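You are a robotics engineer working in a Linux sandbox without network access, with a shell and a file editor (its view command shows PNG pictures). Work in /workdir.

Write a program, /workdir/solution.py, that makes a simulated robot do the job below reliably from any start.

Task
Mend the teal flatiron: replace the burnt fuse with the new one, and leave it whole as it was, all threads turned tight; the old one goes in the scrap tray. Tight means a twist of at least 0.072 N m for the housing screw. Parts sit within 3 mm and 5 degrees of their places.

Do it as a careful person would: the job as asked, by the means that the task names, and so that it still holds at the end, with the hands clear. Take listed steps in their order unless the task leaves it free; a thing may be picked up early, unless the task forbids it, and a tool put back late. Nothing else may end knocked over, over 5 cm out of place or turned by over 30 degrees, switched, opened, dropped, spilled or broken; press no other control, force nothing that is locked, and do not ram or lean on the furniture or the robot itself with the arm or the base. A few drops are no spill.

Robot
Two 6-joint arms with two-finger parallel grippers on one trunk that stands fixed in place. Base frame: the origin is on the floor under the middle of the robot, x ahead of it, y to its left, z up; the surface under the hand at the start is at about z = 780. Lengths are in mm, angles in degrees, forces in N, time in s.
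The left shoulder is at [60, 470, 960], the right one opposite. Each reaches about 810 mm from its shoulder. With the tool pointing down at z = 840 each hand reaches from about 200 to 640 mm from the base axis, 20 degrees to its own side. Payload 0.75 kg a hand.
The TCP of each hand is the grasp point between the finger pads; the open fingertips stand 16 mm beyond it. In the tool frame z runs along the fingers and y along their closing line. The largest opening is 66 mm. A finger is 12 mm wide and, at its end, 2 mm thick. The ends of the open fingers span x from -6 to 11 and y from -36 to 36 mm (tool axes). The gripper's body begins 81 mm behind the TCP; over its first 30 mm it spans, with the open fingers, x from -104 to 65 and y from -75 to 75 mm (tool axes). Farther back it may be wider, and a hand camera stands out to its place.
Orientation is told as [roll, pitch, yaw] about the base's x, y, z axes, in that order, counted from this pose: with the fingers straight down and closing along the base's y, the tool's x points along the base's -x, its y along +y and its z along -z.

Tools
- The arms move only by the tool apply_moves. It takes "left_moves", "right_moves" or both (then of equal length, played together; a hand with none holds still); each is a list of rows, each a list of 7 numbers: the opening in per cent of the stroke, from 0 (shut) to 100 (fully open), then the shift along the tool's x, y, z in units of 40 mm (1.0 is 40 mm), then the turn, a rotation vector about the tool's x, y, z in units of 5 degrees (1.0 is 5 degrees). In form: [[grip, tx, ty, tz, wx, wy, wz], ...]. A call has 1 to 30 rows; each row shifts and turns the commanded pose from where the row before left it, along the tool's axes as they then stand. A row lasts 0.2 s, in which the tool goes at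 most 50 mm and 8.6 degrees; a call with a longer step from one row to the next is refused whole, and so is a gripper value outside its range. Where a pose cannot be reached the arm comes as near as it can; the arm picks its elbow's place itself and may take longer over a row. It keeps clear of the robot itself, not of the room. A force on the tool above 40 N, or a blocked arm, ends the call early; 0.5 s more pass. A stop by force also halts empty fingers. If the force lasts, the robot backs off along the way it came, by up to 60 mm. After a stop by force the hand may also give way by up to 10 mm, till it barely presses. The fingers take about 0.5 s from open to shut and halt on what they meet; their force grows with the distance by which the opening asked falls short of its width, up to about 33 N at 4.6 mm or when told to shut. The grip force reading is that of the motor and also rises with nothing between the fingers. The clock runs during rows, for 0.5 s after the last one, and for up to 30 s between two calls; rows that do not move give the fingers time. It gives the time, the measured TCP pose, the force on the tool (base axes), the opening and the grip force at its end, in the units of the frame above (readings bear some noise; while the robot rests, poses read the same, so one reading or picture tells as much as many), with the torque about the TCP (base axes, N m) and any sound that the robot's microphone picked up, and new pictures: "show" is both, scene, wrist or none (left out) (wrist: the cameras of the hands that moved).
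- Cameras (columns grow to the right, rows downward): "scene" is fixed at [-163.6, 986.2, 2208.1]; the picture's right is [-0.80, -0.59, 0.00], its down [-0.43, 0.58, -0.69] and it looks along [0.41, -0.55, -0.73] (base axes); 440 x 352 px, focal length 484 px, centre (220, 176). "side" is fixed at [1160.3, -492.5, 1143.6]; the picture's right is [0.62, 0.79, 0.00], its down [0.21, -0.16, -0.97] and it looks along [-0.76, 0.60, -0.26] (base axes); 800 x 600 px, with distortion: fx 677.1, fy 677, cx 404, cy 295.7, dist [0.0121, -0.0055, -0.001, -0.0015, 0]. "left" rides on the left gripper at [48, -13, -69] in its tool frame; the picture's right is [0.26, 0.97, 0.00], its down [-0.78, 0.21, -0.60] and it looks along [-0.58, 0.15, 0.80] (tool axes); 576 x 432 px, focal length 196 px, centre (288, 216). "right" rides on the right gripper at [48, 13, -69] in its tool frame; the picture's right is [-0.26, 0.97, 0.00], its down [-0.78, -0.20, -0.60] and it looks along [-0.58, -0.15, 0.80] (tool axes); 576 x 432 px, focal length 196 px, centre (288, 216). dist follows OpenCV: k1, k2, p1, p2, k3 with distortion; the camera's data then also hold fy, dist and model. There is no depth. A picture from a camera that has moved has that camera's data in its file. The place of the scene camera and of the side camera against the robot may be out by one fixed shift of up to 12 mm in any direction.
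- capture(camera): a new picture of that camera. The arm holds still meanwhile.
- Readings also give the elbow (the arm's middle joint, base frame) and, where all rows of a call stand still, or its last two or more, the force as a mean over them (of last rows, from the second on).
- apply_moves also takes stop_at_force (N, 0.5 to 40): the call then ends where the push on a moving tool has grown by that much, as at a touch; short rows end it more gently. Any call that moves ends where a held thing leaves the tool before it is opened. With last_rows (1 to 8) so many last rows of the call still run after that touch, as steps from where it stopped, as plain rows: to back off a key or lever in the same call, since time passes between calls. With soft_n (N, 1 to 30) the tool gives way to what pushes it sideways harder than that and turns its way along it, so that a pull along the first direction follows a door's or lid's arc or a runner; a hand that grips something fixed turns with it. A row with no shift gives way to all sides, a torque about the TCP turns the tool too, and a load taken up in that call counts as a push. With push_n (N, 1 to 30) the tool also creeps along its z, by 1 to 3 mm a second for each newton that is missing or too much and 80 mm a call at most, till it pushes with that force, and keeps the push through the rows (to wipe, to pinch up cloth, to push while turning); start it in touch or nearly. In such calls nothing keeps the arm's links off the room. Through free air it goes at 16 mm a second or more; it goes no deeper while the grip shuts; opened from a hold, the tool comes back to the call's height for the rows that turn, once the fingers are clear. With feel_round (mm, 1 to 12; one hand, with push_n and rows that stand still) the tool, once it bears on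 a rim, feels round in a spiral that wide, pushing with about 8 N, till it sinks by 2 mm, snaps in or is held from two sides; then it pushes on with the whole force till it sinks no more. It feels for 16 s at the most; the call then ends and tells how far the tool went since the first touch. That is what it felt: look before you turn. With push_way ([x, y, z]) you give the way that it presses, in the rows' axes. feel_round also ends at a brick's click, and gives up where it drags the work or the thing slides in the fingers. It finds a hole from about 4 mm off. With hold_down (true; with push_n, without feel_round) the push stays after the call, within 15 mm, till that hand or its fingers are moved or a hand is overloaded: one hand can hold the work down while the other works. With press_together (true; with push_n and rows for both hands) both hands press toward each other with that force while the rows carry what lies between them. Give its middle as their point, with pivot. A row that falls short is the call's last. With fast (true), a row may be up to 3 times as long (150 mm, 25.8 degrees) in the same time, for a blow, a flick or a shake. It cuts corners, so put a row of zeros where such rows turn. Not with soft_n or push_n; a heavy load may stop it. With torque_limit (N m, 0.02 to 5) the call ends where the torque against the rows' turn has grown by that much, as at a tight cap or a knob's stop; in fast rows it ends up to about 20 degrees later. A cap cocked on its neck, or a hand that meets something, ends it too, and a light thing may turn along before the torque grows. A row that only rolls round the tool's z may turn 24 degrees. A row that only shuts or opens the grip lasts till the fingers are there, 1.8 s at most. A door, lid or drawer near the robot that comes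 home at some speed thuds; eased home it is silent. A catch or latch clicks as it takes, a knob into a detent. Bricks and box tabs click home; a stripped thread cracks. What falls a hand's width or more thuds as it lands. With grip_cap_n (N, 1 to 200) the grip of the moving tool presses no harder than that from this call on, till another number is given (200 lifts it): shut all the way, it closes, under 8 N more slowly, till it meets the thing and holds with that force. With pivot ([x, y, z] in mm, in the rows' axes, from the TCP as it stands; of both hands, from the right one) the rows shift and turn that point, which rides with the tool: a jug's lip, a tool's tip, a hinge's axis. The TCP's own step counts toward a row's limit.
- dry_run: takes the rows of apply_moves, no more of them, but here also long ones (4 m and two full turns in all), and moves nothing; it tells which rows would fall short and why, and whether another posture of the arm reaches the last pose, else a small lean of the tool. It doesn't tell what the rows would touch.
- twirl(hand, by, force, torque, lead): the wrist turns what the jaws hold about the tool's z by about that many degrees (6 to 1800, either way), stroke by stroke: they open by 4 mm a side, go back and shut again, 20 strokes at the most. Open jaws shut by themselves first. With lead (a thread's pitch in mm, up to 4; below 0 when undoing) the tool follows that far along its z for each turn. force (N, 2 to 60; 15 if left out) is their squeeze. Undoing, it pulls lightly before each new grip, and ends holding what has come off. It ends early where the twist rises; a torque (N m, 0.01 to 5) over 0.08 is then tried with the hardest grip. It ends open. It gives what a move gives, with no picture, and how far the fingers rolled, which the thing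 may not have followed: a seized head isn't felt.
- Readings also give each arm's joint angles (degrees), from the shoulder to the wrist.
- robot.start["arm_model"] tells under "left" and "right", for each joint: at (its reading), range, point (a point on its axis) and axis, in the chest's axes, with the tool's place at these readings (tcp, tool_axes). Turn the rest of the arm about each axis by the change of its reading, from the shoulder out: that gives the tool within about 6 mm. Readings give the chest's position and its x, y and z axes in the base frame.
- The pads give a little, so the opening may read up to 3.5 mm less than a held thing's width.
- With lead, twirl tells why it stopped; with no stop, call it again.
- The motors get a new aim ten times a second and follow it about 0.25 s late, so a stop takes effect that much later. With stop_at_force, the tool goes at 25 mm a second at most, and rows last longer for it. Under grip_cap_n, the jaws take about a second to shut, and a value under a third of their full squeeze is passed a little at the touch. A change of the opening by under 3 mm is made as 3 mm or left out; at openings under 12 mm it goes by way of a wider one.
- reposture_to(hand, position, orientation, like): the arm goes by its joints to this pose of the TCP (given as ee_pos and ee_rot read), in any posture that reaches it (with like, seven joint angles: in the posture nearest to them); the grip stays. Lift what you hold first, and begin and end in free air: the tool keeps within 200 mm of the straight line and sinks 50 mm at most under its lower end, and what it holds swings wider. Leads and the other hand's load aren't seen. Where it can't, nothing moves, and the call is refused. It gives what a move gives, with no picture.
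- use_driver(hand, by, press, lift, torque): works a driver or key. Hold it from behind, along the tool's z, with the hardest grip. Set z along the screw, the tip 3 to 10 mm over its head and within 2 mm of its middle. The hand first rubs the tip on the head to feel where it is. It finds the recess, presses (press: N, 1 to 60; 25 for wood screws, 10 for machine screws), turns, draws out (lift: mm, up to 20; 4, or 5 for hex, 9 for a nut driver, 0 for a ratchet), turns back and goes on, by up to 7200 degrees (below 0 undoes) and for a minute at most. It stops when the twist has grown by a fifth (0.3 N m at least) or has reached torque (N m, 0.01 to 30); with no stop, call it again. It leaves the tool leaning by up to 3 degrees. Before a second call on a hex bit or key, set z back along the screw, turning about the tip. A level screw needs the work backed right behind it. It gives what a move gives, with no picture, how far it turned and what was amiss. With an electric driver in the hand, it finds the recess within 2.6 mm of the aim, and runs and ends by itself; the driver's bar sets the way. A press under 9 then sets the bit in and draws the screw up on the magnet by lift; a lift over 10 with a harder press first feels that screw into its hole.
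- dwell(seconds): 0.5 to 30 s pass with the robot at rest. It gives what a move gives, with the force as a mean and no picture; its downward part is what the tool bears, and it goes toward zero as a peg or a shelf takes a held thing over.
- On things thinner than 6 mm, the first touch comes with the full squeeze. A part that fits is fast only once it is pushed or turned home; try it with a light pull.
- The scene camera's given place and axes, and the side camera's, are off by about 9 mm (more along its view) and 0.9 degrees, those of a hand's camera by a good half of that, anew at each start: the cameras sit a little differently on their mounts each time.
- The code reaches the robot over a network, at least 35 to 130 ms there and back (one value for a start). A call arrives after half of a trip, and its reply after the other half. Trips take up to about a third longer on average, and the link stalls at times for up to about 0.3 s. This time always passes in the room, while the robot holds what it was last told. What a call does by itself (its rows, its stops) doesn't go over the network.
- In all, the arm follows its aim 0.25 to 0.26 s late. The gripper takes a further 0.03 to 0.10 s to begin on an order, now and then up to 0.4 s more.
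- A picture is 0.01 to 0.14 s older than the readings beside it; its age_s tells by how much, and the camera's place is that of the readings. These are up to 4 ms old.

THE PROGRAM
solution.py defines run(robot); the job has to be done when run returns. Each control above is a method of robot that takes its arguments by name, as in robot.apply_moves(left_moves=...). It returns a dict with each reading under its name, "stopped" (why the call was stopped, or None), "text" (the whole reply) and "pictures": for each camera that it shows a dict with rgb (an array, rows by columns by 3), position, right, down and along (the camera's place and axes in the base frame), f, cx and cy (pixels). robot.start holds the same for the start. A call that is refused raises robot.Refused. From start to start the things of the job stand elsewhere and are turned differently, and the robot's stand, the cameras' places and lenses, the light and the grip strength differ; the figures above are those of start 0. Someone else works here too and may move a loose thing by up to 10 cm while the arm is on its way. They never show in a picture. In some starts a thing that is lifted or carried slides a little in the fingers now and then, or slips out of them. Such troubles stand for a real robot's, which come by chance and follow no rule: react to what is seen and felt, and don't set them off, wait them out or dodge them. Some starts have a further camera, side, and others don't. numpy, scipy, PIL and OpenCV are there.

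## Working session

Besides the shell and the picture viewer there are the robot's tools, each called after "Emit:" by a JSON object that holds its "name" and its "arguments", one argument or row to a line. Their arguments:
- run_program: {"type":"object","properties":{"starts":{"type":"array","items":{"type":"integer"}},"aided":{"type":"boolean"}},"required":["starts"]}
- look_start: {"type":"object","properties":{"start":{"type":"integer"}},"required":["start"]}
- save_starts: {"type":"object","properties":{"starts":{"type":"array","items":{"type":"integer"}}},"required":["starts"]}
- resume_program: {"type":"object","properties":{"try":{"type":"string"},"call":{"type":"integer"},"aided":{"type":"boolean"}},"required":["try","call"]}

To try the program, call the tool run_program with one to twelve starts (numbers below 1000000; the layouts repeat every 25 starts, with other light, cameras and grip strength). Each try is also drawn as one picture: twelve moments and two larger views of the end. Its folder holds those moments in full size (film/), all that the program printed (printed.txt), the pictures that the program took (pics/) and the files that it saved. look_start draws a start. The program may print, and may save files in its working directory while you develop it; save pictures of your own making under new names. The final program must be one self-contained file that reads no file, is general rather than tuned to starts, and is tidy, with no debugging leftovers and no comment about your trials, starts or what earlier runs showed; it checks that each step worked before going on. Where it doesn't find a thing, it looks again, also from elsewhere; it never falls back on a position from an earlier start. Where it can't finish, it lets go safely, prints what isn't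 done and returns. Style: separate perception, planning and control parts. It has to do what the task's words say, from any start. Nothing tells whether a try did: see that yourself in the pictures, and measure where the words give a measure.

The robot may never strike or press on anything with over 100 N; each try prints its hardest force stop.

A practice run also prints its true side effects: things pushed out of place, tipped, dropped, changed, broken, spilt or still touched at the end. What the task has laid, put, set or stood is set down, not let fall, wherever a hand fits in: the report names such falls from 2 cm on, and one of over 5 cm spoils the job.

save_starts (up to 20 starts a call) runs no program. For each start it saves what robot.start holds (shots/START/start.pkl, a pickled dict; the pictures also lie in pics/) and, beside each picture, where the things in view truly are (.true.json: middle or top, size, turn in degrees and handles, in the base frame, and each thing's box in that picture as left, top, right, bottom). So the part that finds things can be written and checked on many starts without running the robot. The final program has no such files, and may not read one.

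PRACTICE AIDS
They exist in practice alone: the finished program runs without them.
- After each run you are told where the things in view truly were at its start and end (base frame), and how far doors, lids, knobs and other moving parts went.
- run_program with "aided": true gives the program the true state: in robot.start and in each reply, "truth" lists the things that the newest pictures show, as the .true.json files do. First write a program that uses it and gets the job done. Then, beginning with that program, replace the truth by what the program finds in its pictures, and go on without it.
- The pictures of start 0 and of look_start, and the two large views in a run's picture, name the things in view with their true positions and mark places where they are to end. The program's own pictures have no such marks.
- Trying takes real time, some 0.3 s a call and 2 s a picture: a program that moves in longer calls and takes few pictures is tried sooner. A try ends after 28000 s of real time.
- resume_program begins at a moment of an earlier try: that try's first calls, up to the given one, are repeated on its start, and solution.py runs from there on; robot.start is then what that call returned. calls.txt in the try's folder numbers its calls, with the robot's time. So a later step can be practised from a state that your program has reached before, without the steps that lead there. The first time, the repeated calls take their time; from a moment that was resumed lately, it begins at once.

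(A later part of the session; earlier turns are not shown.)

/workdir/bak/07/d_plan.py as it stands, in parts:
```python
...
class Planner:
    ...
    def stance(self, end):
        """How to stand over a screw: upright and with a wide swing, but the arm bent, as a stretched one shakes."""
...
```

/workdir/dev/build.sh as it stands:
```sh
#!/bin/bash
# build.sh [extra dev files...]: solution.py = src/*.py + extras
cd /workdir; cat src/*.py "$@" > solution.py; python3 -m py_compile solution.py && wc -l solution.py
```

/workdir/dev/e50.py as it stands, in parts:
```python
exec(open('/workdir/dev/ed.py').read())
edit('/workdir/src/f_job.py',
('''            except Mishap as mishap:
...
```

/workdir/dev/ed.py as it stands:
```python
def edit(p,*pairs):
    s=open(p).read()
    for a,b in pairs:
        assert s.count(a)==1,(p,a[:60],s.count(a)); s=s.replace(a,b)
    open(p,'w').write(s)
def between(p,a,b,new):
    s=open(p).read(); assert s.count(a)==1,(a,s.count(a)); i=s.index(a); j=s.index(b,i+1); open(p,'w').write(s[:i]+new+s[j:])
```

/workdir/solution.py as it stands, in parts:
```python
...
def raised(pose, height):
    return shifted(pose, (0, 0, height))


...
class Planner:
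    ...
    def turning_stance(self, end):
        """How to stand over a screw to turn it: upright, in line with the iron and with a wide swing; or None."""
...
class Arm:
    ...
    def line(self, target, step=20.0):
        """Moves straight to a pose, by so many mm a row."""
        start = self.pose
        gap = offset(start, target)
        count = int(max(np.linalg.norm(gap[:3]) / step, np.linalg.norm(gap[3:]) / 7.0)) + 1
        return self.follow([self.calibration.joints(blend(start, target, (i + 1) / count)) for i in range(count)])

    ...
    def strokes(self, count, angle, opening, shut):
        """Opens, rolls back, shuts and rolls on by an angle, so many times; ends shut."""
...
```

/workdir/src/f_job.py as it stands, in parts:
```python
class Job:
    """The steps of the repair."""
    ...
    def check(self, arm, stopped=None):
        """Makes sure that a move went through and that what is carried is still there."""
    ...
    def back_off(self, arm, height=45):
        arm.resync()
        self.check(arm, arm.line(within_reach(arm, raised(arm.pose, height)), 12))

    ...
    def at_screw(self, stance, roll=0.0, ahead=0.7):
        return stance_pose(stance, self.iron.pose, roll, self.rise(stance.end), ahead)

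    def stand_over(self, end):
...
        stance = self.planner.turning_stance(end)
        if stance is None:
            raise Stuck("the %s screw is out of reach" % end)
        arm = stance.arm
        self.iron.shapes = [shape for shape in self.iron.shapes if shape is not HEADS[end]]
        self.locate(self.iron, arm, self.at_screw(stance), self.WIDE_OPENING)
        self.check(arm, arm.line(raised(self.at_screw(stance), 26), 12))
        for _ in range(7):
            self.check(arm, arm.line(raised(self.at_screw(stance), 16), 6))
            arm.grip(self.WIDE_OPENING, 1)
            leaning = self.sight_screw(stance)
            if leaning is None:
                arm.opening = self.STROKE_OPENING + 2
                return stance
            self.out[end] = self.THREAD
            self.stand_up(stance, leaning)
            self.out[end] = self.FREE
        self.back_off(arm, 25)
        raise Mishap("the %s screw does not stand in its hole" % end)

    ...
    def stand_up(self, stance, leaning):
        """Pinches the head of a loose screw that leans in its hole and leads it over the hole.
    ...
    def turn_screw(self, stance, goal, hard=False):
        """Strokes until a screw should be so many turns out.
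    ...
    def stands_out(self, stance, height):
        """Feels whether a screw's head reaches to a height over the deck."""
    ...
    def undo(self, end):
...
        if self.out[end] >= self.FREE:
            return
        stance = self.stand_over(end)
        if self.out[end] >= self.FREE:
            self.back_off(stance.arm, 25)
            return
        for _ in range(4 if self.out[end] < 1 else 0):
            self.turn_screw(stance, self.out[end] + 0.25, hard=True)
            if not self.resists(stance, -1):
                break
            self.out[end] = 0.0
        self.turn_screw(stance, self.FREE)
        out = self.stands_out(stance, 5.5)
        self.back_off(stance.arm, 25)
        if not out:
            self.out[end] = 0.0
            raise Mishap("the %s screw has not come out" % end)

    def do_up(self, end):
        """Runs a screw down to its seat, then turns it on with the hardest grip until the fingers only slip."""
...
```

View /tmp/m243.png

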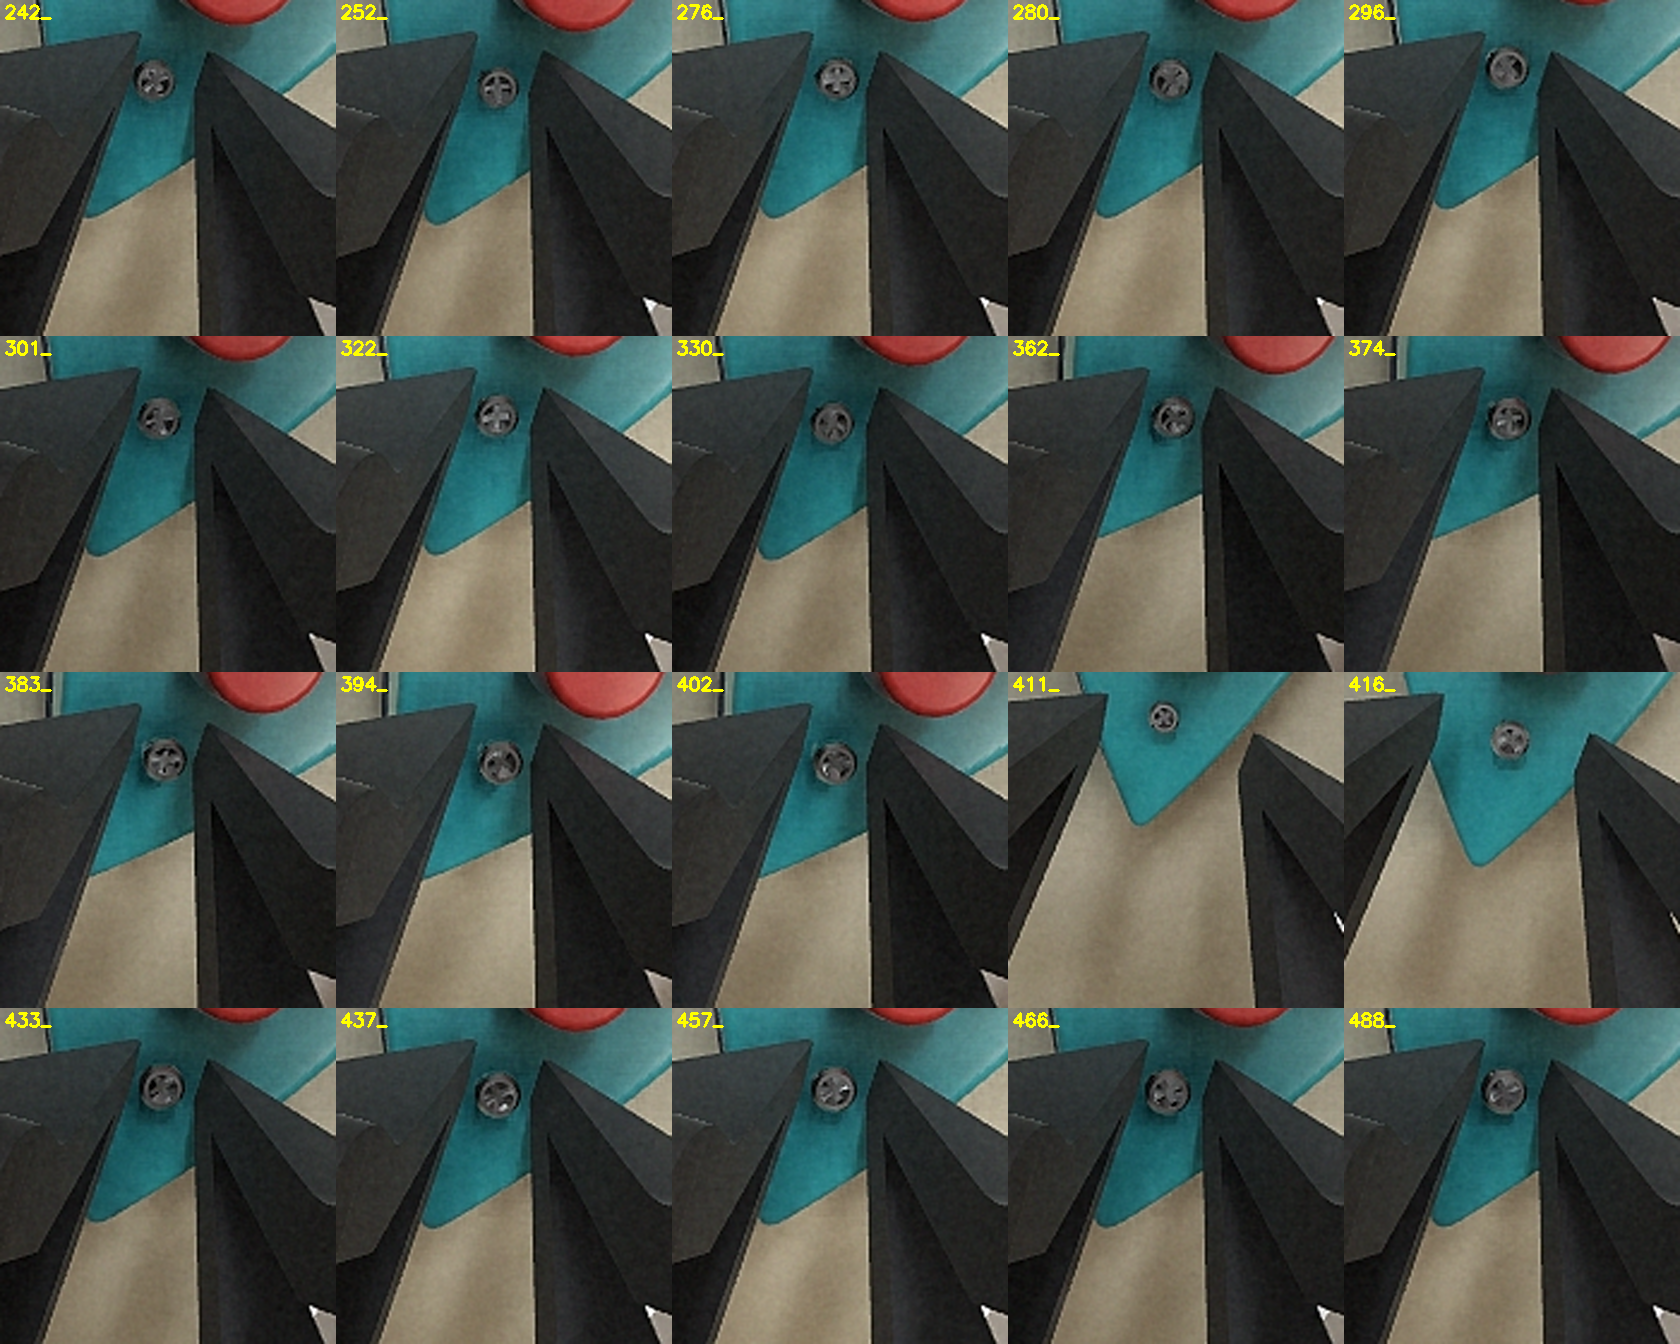

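```bash
cd /workdir; cat > /tmp/e2.py <<'E'
exec(open('dev/ed.py').read())
edit('src/f_job.py',
("""        for _ in range(7):
            self.check(arm, arm.line(raised(self.at_screw(stance), 16), 6))""",
"""        for stood_up in range(7):
            self.check(arm, arm.line(raised(self.at_screw(stance), 16), 6))"""),
("""                arm.opening = self.STROKE_OPENING + 2
                return stance
            self.out[end] = self.THREAD
            self.stand_up(stance, leaning)
            self.out[end] = self.FREE
""", """                arm.opening = self.STROKE_OPENING + 2
                self.out[end] = self.FREE if stood_up else self.out[end]
                return stance
            self.out[end] = self.THREAD
            self.stand_up(stance, leaning)
"""),
("""        stance = self.stand_over(end)
        if self.out[end] >= self.FREE:
            self.back_off(stance.arm, 25)
            return
""", """        stance = self.stand_over(end)
"""),
("""        self.turn_screw(stance, self.FREE)
        out = self.stands_out(stance, 5.5)
""", """        if self.out[end] < self.FREE:
            self.turn_screw(stance, self.FREE)
        out = self.stands_out(stance, 5.5) or self.stands_out(stance, 4.3)
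"""),
)
E
python3 /tmp/e2.py; bash dev/build.sh; mkdir -p bak/13; cp src/*.py bak/13/; cp solution.py bak/solution_13.py; diff bak/solution_12.py solution.py; awk 'length>120' solution.py | wc -l
cat > /tmp/t13.py <<'E'
import importlib.util,numpy as np,types
from unittest.mock import MagicMock
sp=importlib.util.spec_from_file_location('s','/workdir/solution.py');S=importlib.util.module_from_spec(sp);sp.loader.exec_module(S)
def job(leans):
    j=S.Job.__new__(S.Job); arm=MagicMock(); arm.gap=8.0; arm.pose=np.eye(4); arm.strokes.return_value=None
    st=types.SimpleNamespace(arm=arm,end='nose',swing=22.5,lean=16)
    j.out={'nose':0.0,'rear':0.0}; j.iron=types.SimpleNamespace(pose=np.eye(4),shapes=[]); j.planner=MagicMock(); j.planner.turning_stance.return_value=st
    for n in('locate','check','back_off','ready','roll_to','report'): setattr(j,n,MagicMock())
    j.stand_up=lambda *a:print(' stand_up',end='')
    j.at_screw=lambda *a,**k:np.eye(4); j.astray=lambda *a:False; j.resists=lambda s,sense,t=2:sense>0
    j.stands_out=lambda s,h:j.out['nose']>3
    L=list(leans)
    def sight(s):
        print(' %.2f'%j.out['nose'],end='')
        return L.pop(0) if L and j.out['nose']>5.5 else None
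    j.sight_screw=sight; return j
for leans in([],[np.ones(3)]*2,[np.ones(3)]):
    j=job(leans)
    for _ in range(3):
        try: j.undo('nose'); break
        except S.Mishap as m: print(' [%s]'%m,end='')
    print(' => %.2f |'%j.out['nose'],end=''); j.do_up('nose'); print()
E
timeout 30 python3 /tmp/t13.py
```

```text
2546 solution.py
1695c1695
<     THREAD, PITCH = 6.15, 0.8
---
>     THREAD, FREE, PITCH = 6.15, 6.5, 0.8
2125c2125
<                 self.out = dict.fromkeys(SCREWS, self.THREAD + (1.0 if self.fallen else -0.5))
---
>                 self.out = dict.fromkeys(SCREWS, self.FREE - (0.1 if self.fallen else 0.9))
2342a2343,2345
>     def may_be_free(self, end):
>         return self.out[end] > self.THREAD - 1
> 
2347c2350
<         """Brings a hand over a screw, and stands the screw up if it leans in its hole."""
---
>         """Brings a hand over a screw. One that leans in its hole is off its thread, and is stood up."""
2355c2358
<         for _ in range(7):
---
>         for stood_up in range(7):
2360a2364
>                 self.out[end] = self.FREE if stood_up else self.out[end]
2361a2366
>             self.out[end] = self.THREAD
2368c2373
<         view, loose = self.look(stance.arm), self.out[stance.end] > self.THREAD - 1
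---
>         view, loose = self.look(stance.arm), self.may_be_free(stance.end)
2435c2440,2441
<         Near the seat, fingers that keep slipping off mean that the head turns in no farther.
---
>         Near the seat, fingers that keep slipping off mean that the head turns in no farther. Near the thread's
>         end the screw is looked at often, and the fingers keep to its hole rather than follow its head.
2451c2457,2459
<                 if misses or sense * (self.out[end] - goal) <= 0 or self.astray(arm, self.at_screw(stance, swing)):
---
>                 ending = sense < 0 and self.may_be_free(end)
>                 done = sense * (self.out[end] - goal) <= 0
>                 if misses or ending or done or self.astray(arm, self.at_screw(stance, swing)):
2454c2462,2464
<             leaning = self.sight_screw(stance)
---
>             pose, leaning = self.iron.pose, self.sight_screw(stance)
>             if ending and not misses:
>                 self.iron.pose = pose
2457a2468
>                 self.out[end] = min(self.out[end], self.THREAD)
2488,2489c2499,2500
<         free = self.THREAD + 1.2
<         if self.out[end] >= free:
---
>         """Runs a screw just off its thread: further strokes could lever it out of its hole."""
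>         if self.out[end] >= self.FREE:
2497,2498c2508,2510
<         self.turn_screw(stance, free)
<         out = self.stands_out(stance, 5.5)
---
>         if self.out[end] < self.FREE:
>             self.turn_screw(stance, self.FREE)
>         out = self.stands_out(stance, 5.5) or self.stands_out(stance, 4.3)
0
 0.00 0.17 0.34 1.93 3.53 5.12 5.44 5.76 6.08 6.40 6.72 => 6.72 | 6.15 4.56 2.96 1.37 -0.23 -0.54 -0.17 -0.34 -0.51 -0.68 -0.85 -1.02
 0.00 0.17 0.34 1.93 3.53 5.12 5.44 5.76 [the fingers do not get the nose screw] 5.76 stand_up 6.15 => 6.50 | 6.15 4.56 2.96 1.37 -0.23 -0.54 -0.17 -0.34 -0.51 -0.68 -0.85 -1.02
 0.00 0.17 0.34 1.93 3.53 5.12 5.44 5.76 [the fingers do not get the nose screw] 5.76 6.08 6.40 6.72 => 6.72 | 6.15 4.56 2.96 1.37 -0.23 -0.54 -0.17 -0.34 -0.51 -0.68 -0.85 -1.02
```

Emit:
{"name": "run_program", "arguments": {
  "starts": [250,251,252,253,255,260,262,264,266,267]
}}

```text
start 250: the program ran to its end; ended at 2353 s after 1327 calls; force stops 0; side effects: none; picture: runs/066_start250/film.png
truly, at the start (base frame, mm): black skirt middle [455.0, 33.0, 818.0], turned 90.0 degrees; teal housing middle [454.0, 32.0, 874.0], turned 90.0 degrees; new fuse middle [529.0, -142.0, 800.0], turned 84.0 degrees; housing screw middle [455.0, 114.0, 850.0], turned 90.0 degrees; red steam needle middle [455.0, 87.0, 841.0], turned 90.0 degrees; white heel rest middle [455.0, -84.0, 856.0], turned 90.0 degrees; scrap top [515.0, -290.0, 797.0], turned -90.0 degrees; grey soleplate middle [455.0, 18.0, 822.0], turned 90.0 degrees; cross screwdriver middle [400.0, -250.0, 808.0], turned -90.0 degrees; iron job board middle [515.0, 20.0, 791.0], turned -90.0 degrees; scrap tray middle [515.0, -290.0, 804.0], turned -90.0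 degrees
truly, at the end (base frame, mm): black skirt middle [456.0, 40.0, 818.0], turned 91.0 degrees; teal housing middle [456.0, 38.0, 874.0], turned 91.0 degrees; new fuse middle [458.0, -31.0, 812.0], turned 91.0 degrees; housing screw middle [455.0, 121.0, 850.0], turned 128.0 degrees; red steam needle middle [455.0, 94.0, 841.0], turned 103.0 degrees; white heel rest middle [458.0, -77.0, 856.0], turned 91.0 degrees; burnt fuse middle [515.0, -290.0, 804.0], turned 90.0 degrees; scrap top [517.0, -289.0, 797.0], turned -90.0 degrees; cross screwdriver middle [400.0, -250.0, 808.0], turned -90.0 degrees; scrap tray middle [517.0, -289.0, 804.0], turned -90.0 degrees
truly, parts that move: steel terminal screw turns from 0 (shut) to 1080 (open) degrees: -0 at the start, -0 to -0 on the way, -0 at the end; brass terminal screw turns from 0 (shut) to 1080 (open) degrees: 360 at the start, 360 to 360 on the way, 360 at the end; bit case lid turns from 0 (shut) to 165 (open) degrees: -0 at the start, -0 to -0 on the way, -0 at the end; large fibre router front antenna turns from 4 (shut) to 95 (open) degrees: 4.4 at the start, 4.4 to 4.4 on the way, 4.4 at the end
    0 s  find the iron, the new fuse and the scrap tray
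  168 s  take the heel rest off
  248 s  free the needle
  295 s  undo the nose screw
  546 s  undo the rear screw
  810 s  take the housing off
  877 s  take the tank off
  918 s  take the skirt off
  964 s  put the burnt fuse in the scrap tray
 1019 s  fit the new fuse
 1071 s  put the skirt on
 1150 s  put the tank on
 1211 s  put the housing on
 1343 s  turn the nose screw tight
 1747 s  turn the rear screw tight
 2240 s  push the needle home
 2263 s  put the heel rest on

start 251: the program ran to its end; ended at 2372 s after 1327 calls; force stops 0; side effects: none; picture: runs/066_start251/film.png
truly, at the start (base frame, mm): black skirt middle [405.0, -17.0, 818.0], turned 90.0 degrees; teal housing middle [404.0, -18.0, 874.0], turned 90.0 degrees; new fuse middle [512.0, -81.0, 800.0], turned 144.0 degrees; housing screw middle [405.0, 64.0, 850.0], turned 90.0 degrees; red steam needle middle [405.0, 37.0, 841.0], turned 90.0 degrees; white heel rest middle [404.0, -134.0, 856.0], turned 90.0 degrees; scrap top [465.0, -340.0, 797.0], turned -90.0 degrees; iron job board middle [465.0, -30.0, 791.0], turned -90.0 degrees; cross screwdriver middle [350.0, -300.0, 808.0], turned -90.0 degrees; scrap tray middle [465.0, -340.0, 804.0], turned -90.0 degrees
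truly, at the end (base frame, mm): black skirt middle [407.0, -13.0, 818.0], turned 90.0 degrees; teal housing middle [406.0, -14.0, 874.0], turned 91.0 degrees; new fuse middle [407.0, -84.0, 812.0], turned 91.0 degrees; housing screw middle [406.0, 68.0, 850.0], turned 19.0 degrees; red steam needle middle [406.0, 41.0, 841.0], turned 104.0 degrees; white heel rest middle [407.0, -129.0, 856.0], turned 91.0 degrees; burnt fuse middle [465.0, -340.0, 804.0], turned 90.0 degrees; scrap top [466.0, -340.0, 797.0], turned -90.0 degrees; cross screwdriver middle [350.0, -300.0, 808.0], turned -90.0 degrees; scrap tray middle [466.0, -340.0, 804.0], turned -90.0 degrees; plastic cup middle [630.0, 570.0, 830.0], turned -90.0 degrees
truly, parts that move: brass terminal screw turns from 0 (shut) to 1080 (open) degrees: 360 at the start, 360 to 360 on the way, 360 at the end; bit case lid turns from 0 (shut) to 165 (open) degrees: -0 at the start, -0 to -0 on the way, -0 at the end; large fibre router front antenna turns from 4 (shut) to 95 (open) degrees: 4.4 at the start, 4.4 to 4.4 on the way, 4.4 at the end
    0 s  find the iron, the new fuse and the scrap tray
  181 s  take the heel rest off
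  267 s  free the needle
  316 s  undo the nose screw
  553 s  once more: the fingers do not get the nose screw
  596 s  undo the rear screw
  871 s  take the housing off
  957 s  take the tank off
 1014 s  take the skirt off
 1060 s  put the burnt fuse in the scrap tray
 1119 s  fit the new fuse
 1129 s  once more: the new fuse is not where it had been
 1231 s  put the skirt on
 1289 s  put the tank on
 1362 s  put the housing on
 1561 s  turn the nose screw tight
 1900 s  turn the rear screw tight
 2260 s  push the needle home
 2284 s  put the heel rest on

start 252: the program ran to its end; ended at 2549 s after 1435 calls; force stops 0; side effects: none; picture: runs/066_start252/film.png
truly, at the start (base frame, mm): black skirt middle [355.0, -17.0, 818.0], turned 90.0 degrees; teal housing middle [354.0, -18.0, 874.0], turned 90.0 degrees; new fuse middle [453.0, -34.0, 800.0], turned 80.0 degrees; housing screw middle [355.0, 64.0, 850.0], turned 90.0 degrees; red steam needle middle [355.0, 37.0, 841.0], turned 90.0 degrees; white heel rest middle [355.0, -134.0, 856.0], turned 90.0 degrees; scrap top [379.0, -319.0, 797.0], turned 92.0 degrees; grey soleplate middle [355.0, -32.0, 822.0], turned 90.0 degrees; iron job board middle [415.0, -30.0, 791.0], turned -90.0 degrees; cross screwdriver middle [300.0, -300.0, 808.0], turned -90.0 degrees; scrap tray middle [379.0, -319.0, 804.0], turned 92.0 degrees; iron leaflet middle [695.0, 250.0, 913.0], turned -90.0 degrees
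truly, at the end (base frame, mm): black skirt middle [357.0, -11.0, 818.0], turned 91.0 degrees; teal housing middle [356.0, -12.0, 874.0], turned 91.0 degrees; new fuse middle [358.0, -82.0, 812.0], turned 91.0 degrees; housing screw middle [355.0, 70.0, 850.0], turned -19.0 degrees; red steam needle middle [356.0, 43.0, 841.0], turned 103.0 degrees; white heel rest middle [358.0, -128.0, 856.0], turned 91.0 degrees; burnt fuse middle [380.0, -317.0, 804.0], turned 93.0 degrees; scrap top [380.0, -318.0, 797.0], turned 92.0 degrees; scrap tray middle [380.0, -318.0, 804.0], turned 92.0 degrees; cross screwdriver middle [301.0, -300.0, 808.0], turned -90.0 degrees; plastic cup middle [580.0, 570.0, 830.0], turned -90.0 degrees
truly, parts that move: skirt's neutral contact slides from 0 (shut) to 2 (open) mm: -0 at the start, -0 to -0 on the way, -0 at the end; steel terminal screw turns from 0 (shut) to 1080 (open) degrees: -0 at the start, -0 to -0 on the way, -0 at the end; skirt's live contact slides from 0 (shut) to 2 (open) mm: -0 at the start, -0 to -0 on the way, -0 at the end; brass terminal screw turns from 0 (shut) to 1080 (open) degrees: 360 at the start, 360 to 360 on the way, 360 at the end; bit case lid turns from 0 (shut) to 165 (open) degrees: -0 at the start, -0 to -0 on the way, -0 at the end; large fibre router front antenna turns from 4 (shut) to 95 (open) degrees: 4.4 at the start, 4.4 to 4.4 on the way, 4.4 at the end
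    0 s  find the iron, the new fuse and the scrap tray
  193 s  take the heel rest off
  278 s  free the needle
  326 s  undo the nose screw
  593 s  undo the rear screw
  870 s  take the housing off
  964 s  take the tank off
 1017 s  take the skirt off
 1092 s  put the burnt fuse in the scrap tray
 1145 s  fit the new fuse
 1205 s  put the skirt on
 1289 s  put the tank on
 1362 s  put the housing on
 1549 s  turn the nose screw tight
 1937 s  turn the rear screw tight
 2438 s  the rear screw is down on its seat, but its twist was too small to feel
 2440 s  push the needle home
 2467 s  put the heel rest on

start 253: the program ran to its end; ended at 1014 s after 613 calls; force stops 0; side effects: ti sole was pushed out of place; ti housing is still touched; ti housing does not stay where it was left; ti fuse burnt does not stay where it was left; ti needle does not stay where it was left; picture: runs/066_start253/film.png
truly, at the start (base frame, mm): black skirt middle [455.0, 83.0, 818.0], turned 90.0 degrees; teal housing middle [454.0, 82.0, 874.0], turned 90.0 degrees; new fuse middle [551.0, 77.0, 800.0], turned 99.0 degrees; housing screw middle [455.0, 164.0, 850.0], turned 90.0 degrees; red steam needle middle [455.0, 137.0, 841.0], turned 90.0 degrees; white heel rest middle [455.0, -34.0, 856.0], turned 90.0 degrees; scrap top [499.0, -191.0, 797.0], turned 82.0 degrees; cross screwdriver middle [400.0, -200.0, 808.0], turned -90.0 degrees; scrap tray middle [499.0, -191.0, 804.0], turned 82.0 degrees; grey soleplate middle [455.0, 68.0, 822.0], turned 90.0 degrees; iron job board middle [515.0, 70.0, 791.0], turned -90.0 degrees
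truly, at the end (base frame, mm): black skirt middle [430.0, 177.0, 862.0], turned 36.0 degrees; teal housing middle [406.0, 180.0, 913.0], turned 36.0 degrees; new fuse middle [551.0, 77.0, 800.0], turned 99.0 degrees; housing screw middle [449.0, 148.0, 800.0], turned -72.0 degrees; red steam needle middle [461.0, 209.0, 899.0], turned 78.0 degrees; white heel rest middle [605.0, -276.0, 837.0], turned 90.0 degrees; scrap top [499.0, -191.0, 797.0], turned 82.0 degrees; grey soleplate middle [417.0, 168.0, 861.0], turned 36.0 degrees; iron job board middle [515.0, 70.0, 791.0], turned -90.0 degrees; iron leaflet middle [795.0, 350.0, 913.0], turned -90.0 degrees; cross screwdriver middle [400.0, -200.0, 808.0], turned -90.0 degrees
truly, parts that move: skirt's neutral contact slides from 0 (shut) to 2 (open) mm: -0 at the start, -0 to -0 on the way, -0 at the end; steel terminal screw turns from 0 (shut) to 1080 (open) degrees: -0 at the start, -0 to -0 on the way, -0 at the end; brass terminal screw turns from 0 (shut) to 1080 (open) degrees: 360 at the start, 360 to 360 on the way, 360 at the end
    0 s  find the iron, the new fuse and the scrap tray
  211 s  take the heel rest off
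  304 s  free the needle
  359 s  undo the nose screw
  577 s  once more: the fingers do not get the nose screw
  698 s  once more: the nose screw has not come out
  810 s  once more: the fingers do not get the nose screw
  889 s  once more: the fingers do not get the nose screw
  968 s  once more: the fingers do not get the nose screw
  992 s  once more: the fingers do not get round the nose screw
 1002 s  once more: stopped in row 13 (left hand): the arm was blocked (hand on something outside); the commanded pose is now the measured one
Stopped: stopped in row 13 (left hand): the arm was blocked (hand on something outside); the commanded pose is now the measured one
Not done: undo the nose screw; undo the rear screw; take the housing off; take the tank off; take the skirt off; put the burnt fuse in the scrap tray; fit the new fuse; put the skirt on; put the tank on; put the housing on; turn the nose screw tight; turn the rear screw tight; push the needle home; put the heel rest on
The hands are not at rest: stopped in row 6 (left hand): the arm was blocked (hand on something outside); the commanded pose is now the measured one

start 255: the program ran to its end; ended at 2396 s after 1309 calls; force stops 0; side effects: none; picture: runs/066_start255/film.png
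truly, at the start (base frame, mm): black skirt middle [355.0, 133.0, 818.0], turned 90.0 degrees; teal housing middle [354.0, 132.0, 874.0], turned 90.0 degrees; new fuse middle [461.0, -13.0, 800.0], turned -53.0 degrees; housing screw middle [355.0, 214.0, 850.0], turned 90.0 degrees; red steam needle middle [355.0, 187.0, 841.0], turned 90.0 degrees; white heel rest middle [355.0, 16.0, 856.0], turned 90.0 degrees; scrap top [415.0, -190.0, 797.0], turned -90.0 degrees; cross screwdriver middle [300.0, -150.0, 808.0], turned -90.0 degrees; scrap tray middle [415.0, -190.0, 804.0], turned -90.0 degrees; grey soleplate middle [355.0, 118.0, 822.0], turned 90.0 degrees; iron job board middle [415.0, 120.0, 791.0], turned -90.0 degrees; iron leaflet middle [695.0, 400.0, 913.0], turned -90.0 degrees
truly, at the end (base frame, mm): black skirt middle [357.0, 138.0, 818.0], turned 90.0 degrees; teal housing middle [357.0, 137.0, 874.0], turned 90.0 degrees; new fuse middle [357.0, 67.0, 812.0], turned -90.0 degrees; housing screw middle [356.0, 219.0, 850.0], turned -168.0 degrees; red steam needle middle [356.0, 192.0, 841.0], turned 15.0 degrees; white heel rest middle [357.0, 22.0, 856.0], turned 90.0 degrees; burnt fuse middle [414.0, -189.0, 804.0], turned 89.0 degrees; scrap top [415.0, -190.0, 797.0], turned -90.0 degrees; scrap tray middle [415.0, -190.0, 804.0], turned -90.0 degrees; plastic cup middle [580.0, 720.0, 830.0], turned -90.0 degrees; iron leaflet middle [695.0, 400.0, 913.0], turned -90.0 degrees
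truly, parts that move: steel terminal screw turns from 0 (shut) to 1080 (open) degrees: -0 at the start, -0 to -0 on the way, -0 at the end; bit case lid turns from 0 (shut) to 165 (open) degrees: -0 at the start, -0 to -0 on the way, -0 at the end; brass terminal screw turns from 0 (shut) to 1080 (open) degrees: 360 at the start, 360 to 360 on the way, 360 at the end
    0 s  find the iron, the new fuse and the scrap tray
  178 s  take the heel rest off
  266 s  free the needle
  318 s  undo the nose screw
  582 s  undo the rear screw
  845 s  take the housing off
  922 s  take the tank off
  968 s  take the skirt off
 1026 s  put the burnt fuse in the scrap tray
 1071 s  fit the new fuse
 1155 s  put the skirt on
 1224 s  put the tank on
 1276 s  put the housing on
 1407 s  turn the nose screw tight
 1905 s  turn the rear screw tight
 2268 s  push the needle home
 2300 s  put the heel rest on

start 260: the program ran to its end; ended at 2409 s after 1356 calls; force stops 0; side effects: none; picture: runs/066_start260/film.png
truly, at the start (base frame, mm): black skirt middle [355.0, 33.0, 818.0], turned 90.0 degrees; teal housing middle [354.0, 32.0, 874.0], turned 90.0 degrees; new fuse middle [460.0, -78.0, 800.0], turned 127.0 degrees; housing screw middle [355.0, 114.0, 850.0], turned 90.0 degrees; red steam needle middle [355.0, 87.0, 841.0], turned 90.0 degrees; white heel rest middle [355.0, -84.0, 856.0], turned 90.0 degrees; scrap top [425.0, -255.0, 797.0], turned -158.0 degrees; grey soleplate middle [355.0, 18.0, 822.0], turned 90.0 degrees; iron job board middle [415.0, 20.0, 791.0], turned -90.0 degrees; cross screwdriver middle [300.0, -250.0, 808.0], turned -90.0 degrees; scrap tray middle [425.0, -255.0, 804.0], turned -158.0 degrees;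 iron leaflet middle [695.0, 300.0, 913.0], turned -90.0 degrees
truly, at the end (base frame, mm): black skirt middle [357.0, 37.0, 818.0], turned 91.0 degrees; teal housing middle [357.0, 37.0, 874.0], turned 91.0 degrees; new fuse middle [357.0, -34.0, 812.0], turned 90.0 degrees; housing screw middle [355.0, 118.0, 850.0], turned 37.0 degrees; red steam needle middle [356.0, 91.0, 841.0], turned 104.0 degrees; white heel rest middle [373.0, -138.0, 836.0], turned 90.0 degrees; burnt fuse middle [425.0, -255.0, 804.0], turned 22.0 degrees; scrap top [425.0, -255.0, 797.0], turned -158.0 degrees; cross screwdriver middle [300.0, -250.0, 808.0], turned -90.0 degrees; scrap tray middle [425.0, -255.0, 804.0], turned -158.0 degrees; plastic cup middle [580.0, 620.0, 830.0], turned -90.0 degrees
truly, parts that move: bit case lid turns from 0 (shut) to 165 (open) degrees: -0 at the start, -0 to -0 on the way, -0 at the end; large fibre router front antenna turns from 4 (shut) to 95 (open) degrees: 4.4 at the start, 4.4 to 4.4 on the way, 4.4 at the end
    0 s  find the iron, the new fuse and the scrap tray
  181 s  take the heel rest off
  265 s  free the needle
  327 s  undo the nose screw
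  580 s  undo the rear screw
  859 s  take the housing off
  929 s  take the tank off
  974 s  take the skirt off
 1024 s  put the burnt fuse in the scrap tray
 1089 s  fit the new fuse
 1169 s  put the skirt on
 1230 s  put the tank on
 1291 s  put the housing on
 1473 s  turn the nose screw tight
 1852 s  turn the rear screw tight
 2276 s  push the needle home
 2303 s  put the heel rest on
Stopped: 33 is not a number from 1 to 30
Not done: put the heel rest on

start 262: the program ran to its end; ended at 2580 s after 1492 calls; force stops 0; side effects: none; picture: runs/066_start262/film.png
truly, at the start (base frame, mm): black skirt middle [405.0, 133.0, 818.0], turned 90.0 degrees; teal housing middle [404.0, 132.0, 874.0], turned 90.0 degrees; new fuse middle [311.0, 73.0, 799.0], turned 140.0 degrees; housing screw middle [405.0, 214.0, 850.0], turned 90.0 degrees; red steam needle middle [405.0, 187.0, 841.0], turned 90.0 degrees; white heel rest middle [405.0, 16.0, 856.0], turned 90.0 degrees; scrap top [465.0, -190.0, 797.0], turned -90.0 degrees; grey soleplate middle [405.0, 118.0, 822.0], turned 90.0 degrees; iron job board middle [465.0, 120.0, 791.0], turned -90.0 degrees; cross screwdriver middle [350.0, -150.0, 808.0], turned -90.0 degrees; scrap tray middle [465.0, -190.0, 804.0], turned -90.0 degrees; iron leaflet middle [745.0, 400.0, 913.0], turned -90.0 degrees
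truly, at the end (base frame, mm): black skirt middle [407.0, 134.0, 818.0], turned 89.0 degrees; teal housing middle [406.0, 133.0, 874.0], turned 89.0 degrees; new fuse middle [405.0, 62.0, 812.0], turned 90.0 degrees; housing screw middle [407.0, 214.0, 850.0], turned 150.0 degrees; red steam needle middle [407.0, 187.0, 841.0], turned 95.0 degrees; white heel rest middle [405.0, 17.0, 856.0], turned 89.0 degrees; burnt fuse middle [464.0, -190.0, 804.0], turned -91.0 degrees; scrap top [465.0, -190.0, 797.0], turned -90.0 degrees; scrap tray middle [465.0, -190.0, 804.0], turned -90.0 degrees
truly, parts that move: bit case lid turns from 0 (shut) to 165 (open) degrees: -0 at the start, -0 to -0 on the way, -0 at the end; large fibre router front antenna turns from 4 (shut) to 95 (open) degrees: 4.4 at the start, 4.4 to 4.4 on the way, 4.4 at the end
    0 s  find the iron, the new fuse and the scrap tray
  190 s  take the heel rest off
  288 s  free the needle
  334 s  undo the nose screw
  599 s  undo the rear screw
  887 s  take the housing off
  961 s  take the tank off
 1006 s  take the skirt off
 1061 s  put the burnt fuse in the scrap tray
 1120 s  fit the new fuse
 1188 s  put the skirt on
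 1252 s  put the tank on
 1310 s  put the housing on
 1512 s  turn the nose screw tight
 1863 s  turn the rear screw tight
 2473 s  the rear screw is down on its seat, but its twist was too small to feel
 2475 s  push the needle home
 2501 s  put the heel rest on

start 264: the program ran to its end; ended at 2414 s after 1376 calls; force stops 0; side effects: none; picture: runs/066_start264/film.png
truly, at the start (base frame, mm): black skirt middle [405.0, 33.0, 818.0], turned 90.0 degrees; teal housing middle [404.0, 32.0, 874.0], turned 90.0 degrees; new fuse middle [535.0, -111.0, 800.0], turned -30.0 degrees; housing screw middle [405.0, 114.0, 850.0], turned 90.0 degrees; red steam needle middle [405.0, 87.0, 841.0], turned 90.0 degrees; white heel rest middle [405.0, -84.0, 856.0], turned 90.0 degrees; scrap top [480.0, -255.0, 797.0], turned 90.0 degrees; cross screwdriver middle [350.0, -250.0, 808.0], turned -90.0 degrees; grey soleplate middle [405.0, 18.0, 822.0], turned 90.0 degrees; scrap tray middle [480.0, -255.0, 804.0], turned 90.0 degrees; iron job board middle [465.0, 20.0, 791.0], turned -90.0 degrees
truly, at the end (base frame, mm): black skirt middle [407.0, 37.0, 818.0], turned 90.0 degrees; teal housing middle [407.0, 37.0, 874.0], turned 90.0 degrees; housing screw middle [407.0, 118.0, 850.0], turned -168.0 degrees; red steam needle middle [407.0, 91.0, 841.0], turned 87.0 degrees; white heel rest middle [406.0, -79.0, 856.0], turned 90.0 degrees; burnt fuse middle [480.0, -254.0, 804.0], turned 90.0 degrees; scrap top [480.0, -255.0, 797.0], turned 90.0 degrees; cross screwdriver middle [350.0, -250.0, 808.0], turned -90.0 degrees; scrap tray middle [480.0, -255.0, 804.0], turned 90.0 degrees; plastic cup middle [630.0, 620.0, 830.0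], turned -90.0 degrees
truly, parts that move: steel terminal screw turns from 0 (shut) to 1080 (open) degrees: -0 at the start, -0 to -0 on the way, -0 at the end; brass terminal screw turns from 0 (shut) to 1080 (open) degrees: 360 at the start, 360 to 360 on the way, 360 at the end; large fibre router front antenna turns from 4 (shut) to 95 (open) degrees: 4.4 at the start, 4.4 to 4.4 on the way, 4.4 at the end; bit case lid turns from 0 (shut) to 165 (open) degrees: -0 at the start, -0 to -0 on the way, -0 at the end
    0 s  find the iron, the new fuse and the scrap tray
  177 s  take the heel rest off
  256 s  free the needle
  302 s  undo the nose screw
  555 s  undo the rear screw
  828 s  take the housing off
  895 s  take the tank off
  942 s  take the skirt off
 1003 s  put the burnt fuse in the scrap tray
 1059 s  fit the new fuse
 1127 s  put the skirt on
 1203 s  put the tank on
 1255 s  put the housing on
 1401 s  turn the nose screw tight
 1890 s  the nose screw is down on its seat, but its twist was too small to feel
 1892 s  turn the rear screw tight
 2280 s  push the needle home
 2306 s  put the heel rest on
 2323 s  once more: the heel rest is not where it had been

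start 266: the program ran to its end; ended at 2602 s after 1524 calls; force stops 0; side effects: none; picture: runs/066_start266/film.png
truly, at the start (base frame, mm): black skirt middle [405.0, 83.0, 818.0], turned 90.0 degrees; teal housing middle [404.0, 82.0, 874.0], turned 90.0 degrees; new fuse middle [455.0, -139.0, 800.0], turned 103.0 degrees; housing screw middle [405.0, 164.0, 850.0], turned 90.0 degrees; red steam needle middle [405.0, 137.0, 841.0], turned 90.0 degrees; white heel rest middle [405.0, -34.0, 856.0], turned 90.0 degrees; scrap top [465.0, -240.0, 797.0], turned -90.0 degrees; cross screwdriver middle [350.0, -200.0, 808.0], turned -90.0 degrees; grey soleplate middle [405.0, 68.0, 822.0], turned 90.0 degrees; scrap tray middle [465.0, -240.0, 804.0], turned -90.0 degrees; iron job board middle [465.0, 70.0, 791.0], turned -90.0 degrees
truly, at the end (base frame, mm): black skirt middle [407.0, 88.0, 818.0], turned 90.0 degrees; teal housing middle [407.0, 86.0, 874.0], turned 90.0 degrees; new fuse middle [407.0, 16.0, 812.0], turned -90.0 degrees; housing screw middle [406.0, 168.0, 850.0], turned 163.0 degrees; red steam needle middle [406.0, 141.0, 841.0], turned -8.0 degrees; white heel rest middle [491.0, -77.0, 836.0], turned 90.0 degrees; burnt fuse middle [464.0, -239.0, 804.0], turned 89.0 degrees; scrap top [466.0, -240.0, 797.0], turned -90.0 degrees; scrap tray middle [465.0, -240.0, 804.0], turned -90.0 degrees; cross screwdriver middle [350.0, -200.0, 808.0], turned -90.0 degrees
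truly, parts that move: brass terminal screw turns from 0 (shut) to 1080 (open) degrees: 360 at the start, 360 to 360 on the way, 360 at the end; bit case lid turns from 0 (shut) to 165 (open) degrees: -0 at the start, -0 to -0 on the way, -0 at the end; large fibre router front antenna turns from 4 (shut) to 95 (open) degrees: 4.4 at the start, 4.4 to 4.4 on the way, 4.4 at the end; large fibre router power button slides from 0 (shut) to 2 (open) mm: -0 at the start, -0 to -0 on the way, -0 at the end
    0 s  find the iron, the new fuse and the scrap tray
  171 s  take the heel rest off
  257 s  free the needle
  308 s  undo the nose screw
  561 s  undo the rear screw
  774 s  once more: the fingers do not get the rear screw
  844 s  take the housing off
  918 s  take the tank off
  964 s  take the skirt off
 1017 s  put the burnt fuse in the scrap tray
 1071 s  fit the new fuse
 1146 s  put the skirt on
 1218 s  put the tank on
 1287 s  put the housing on
 1547 s  turn the nose screw tight
 2060 s  turn the rear screw tight
 2389 s  push the needle home
 2413 s  put the heel rest on
 2430 s  once more: the heel rest is not where it had been
Stopped: 33 is not a number from 1 to 30
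Not done: put the heel rest on

start 267: the program ran to its end; ended at 3284 s after 2075 calls; force stops 0; side effects: none; picture: runs/066_start267/film.png
truly, at the start (base frame, mm): black skirt middle [455.0, 133.0, 818.0], turned 90.0 degrees; teal housing middle [454.0, 132.0, 874.0], turned 90.0 degrees; new fuse middle [441.0, -44.0, 799.0], turned -170.0 degrees; housing screw middle [455.0, 214.0, 850.0], turned 90.0 degrees; red steam needle middle [455.0, 187.0, 841.0], turned 90.0 degrees; white heel rest middle [455.0, 16.0, 856.0], turned 90.0 degrees; scrap top [538.0, -161.0, 798.0], turned -31.0 degrees; cross screwdriver middle [400.0, -150.0, 808.0], turned -90.0 degrees; scrap tray middle [538.0, -161.0, 805.0], turned -31.0 degrees; grey soleplate middle [455.0, 118.0, 822.0], turned 90.0 degrees; iron job board middle [515.0, 120.0, 791.0], turned -90.0 degrees
truly, at the end (base frame, mm): black skirt middle [457.0, 141.0, 818.0], turned 91.0 degrees; teal housing middle [456.0, 140.0, 874.0], turned 91.0 degrees; new fuse middle [457.0, 69.0, 812.0], turned -89.0 degrees; housing screw middle [455.0, 221.0, 850.0], turned -70.0 degrees; red steam needle middle [455.0, 194.0, 841.0], turned 110.0 degrees; white heel rest middle [564.0, 13.0, 836.0], turned 121.0 degrees; burnt fuse middle [540.0, -160.0, 804.0], turned -61.0 degrees; scrap top [541.0, -159.0, 798.0], turned -31.0 degrees
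truly, parts that move: bit case lid turns from 0 (shut) to 165 (open) degrees: -0 at the start, -0 to -0 on the way, -0 at the end; large fibre router front antenna turns from 4 (shut) to 95 (open) degrees: 4.4 at the start, 4.4 to 4.4 on the way, 4.4 at the end
    0 s  find the iron, the new fuse and the scrap tray
  162 s  take the heel rest off
  254 s  free the needle
  302 s  undo the nose screw
  568 s  undo the rear screw
  691 s  once more: the fingers do not get the rear screw
 1050 s  take the housing off
 1113 s  take the tank off
 1171 s  take the skirt off
 1229 s  put the burnt fuse in the scrap tray
 1292 s  fit the new fuse
 1350 s  put the skirt on
 1654 s  put the tank on
 1727 s  put the housing on
 1950 s  turn the nose screw tight
 2315 s  turn the rear screw tight
 3147 s  push the needle home
 3172 s  put the heel rest on
Stopped: 33 is not a number from 1 to 30
Not done: put the heel rest on
```

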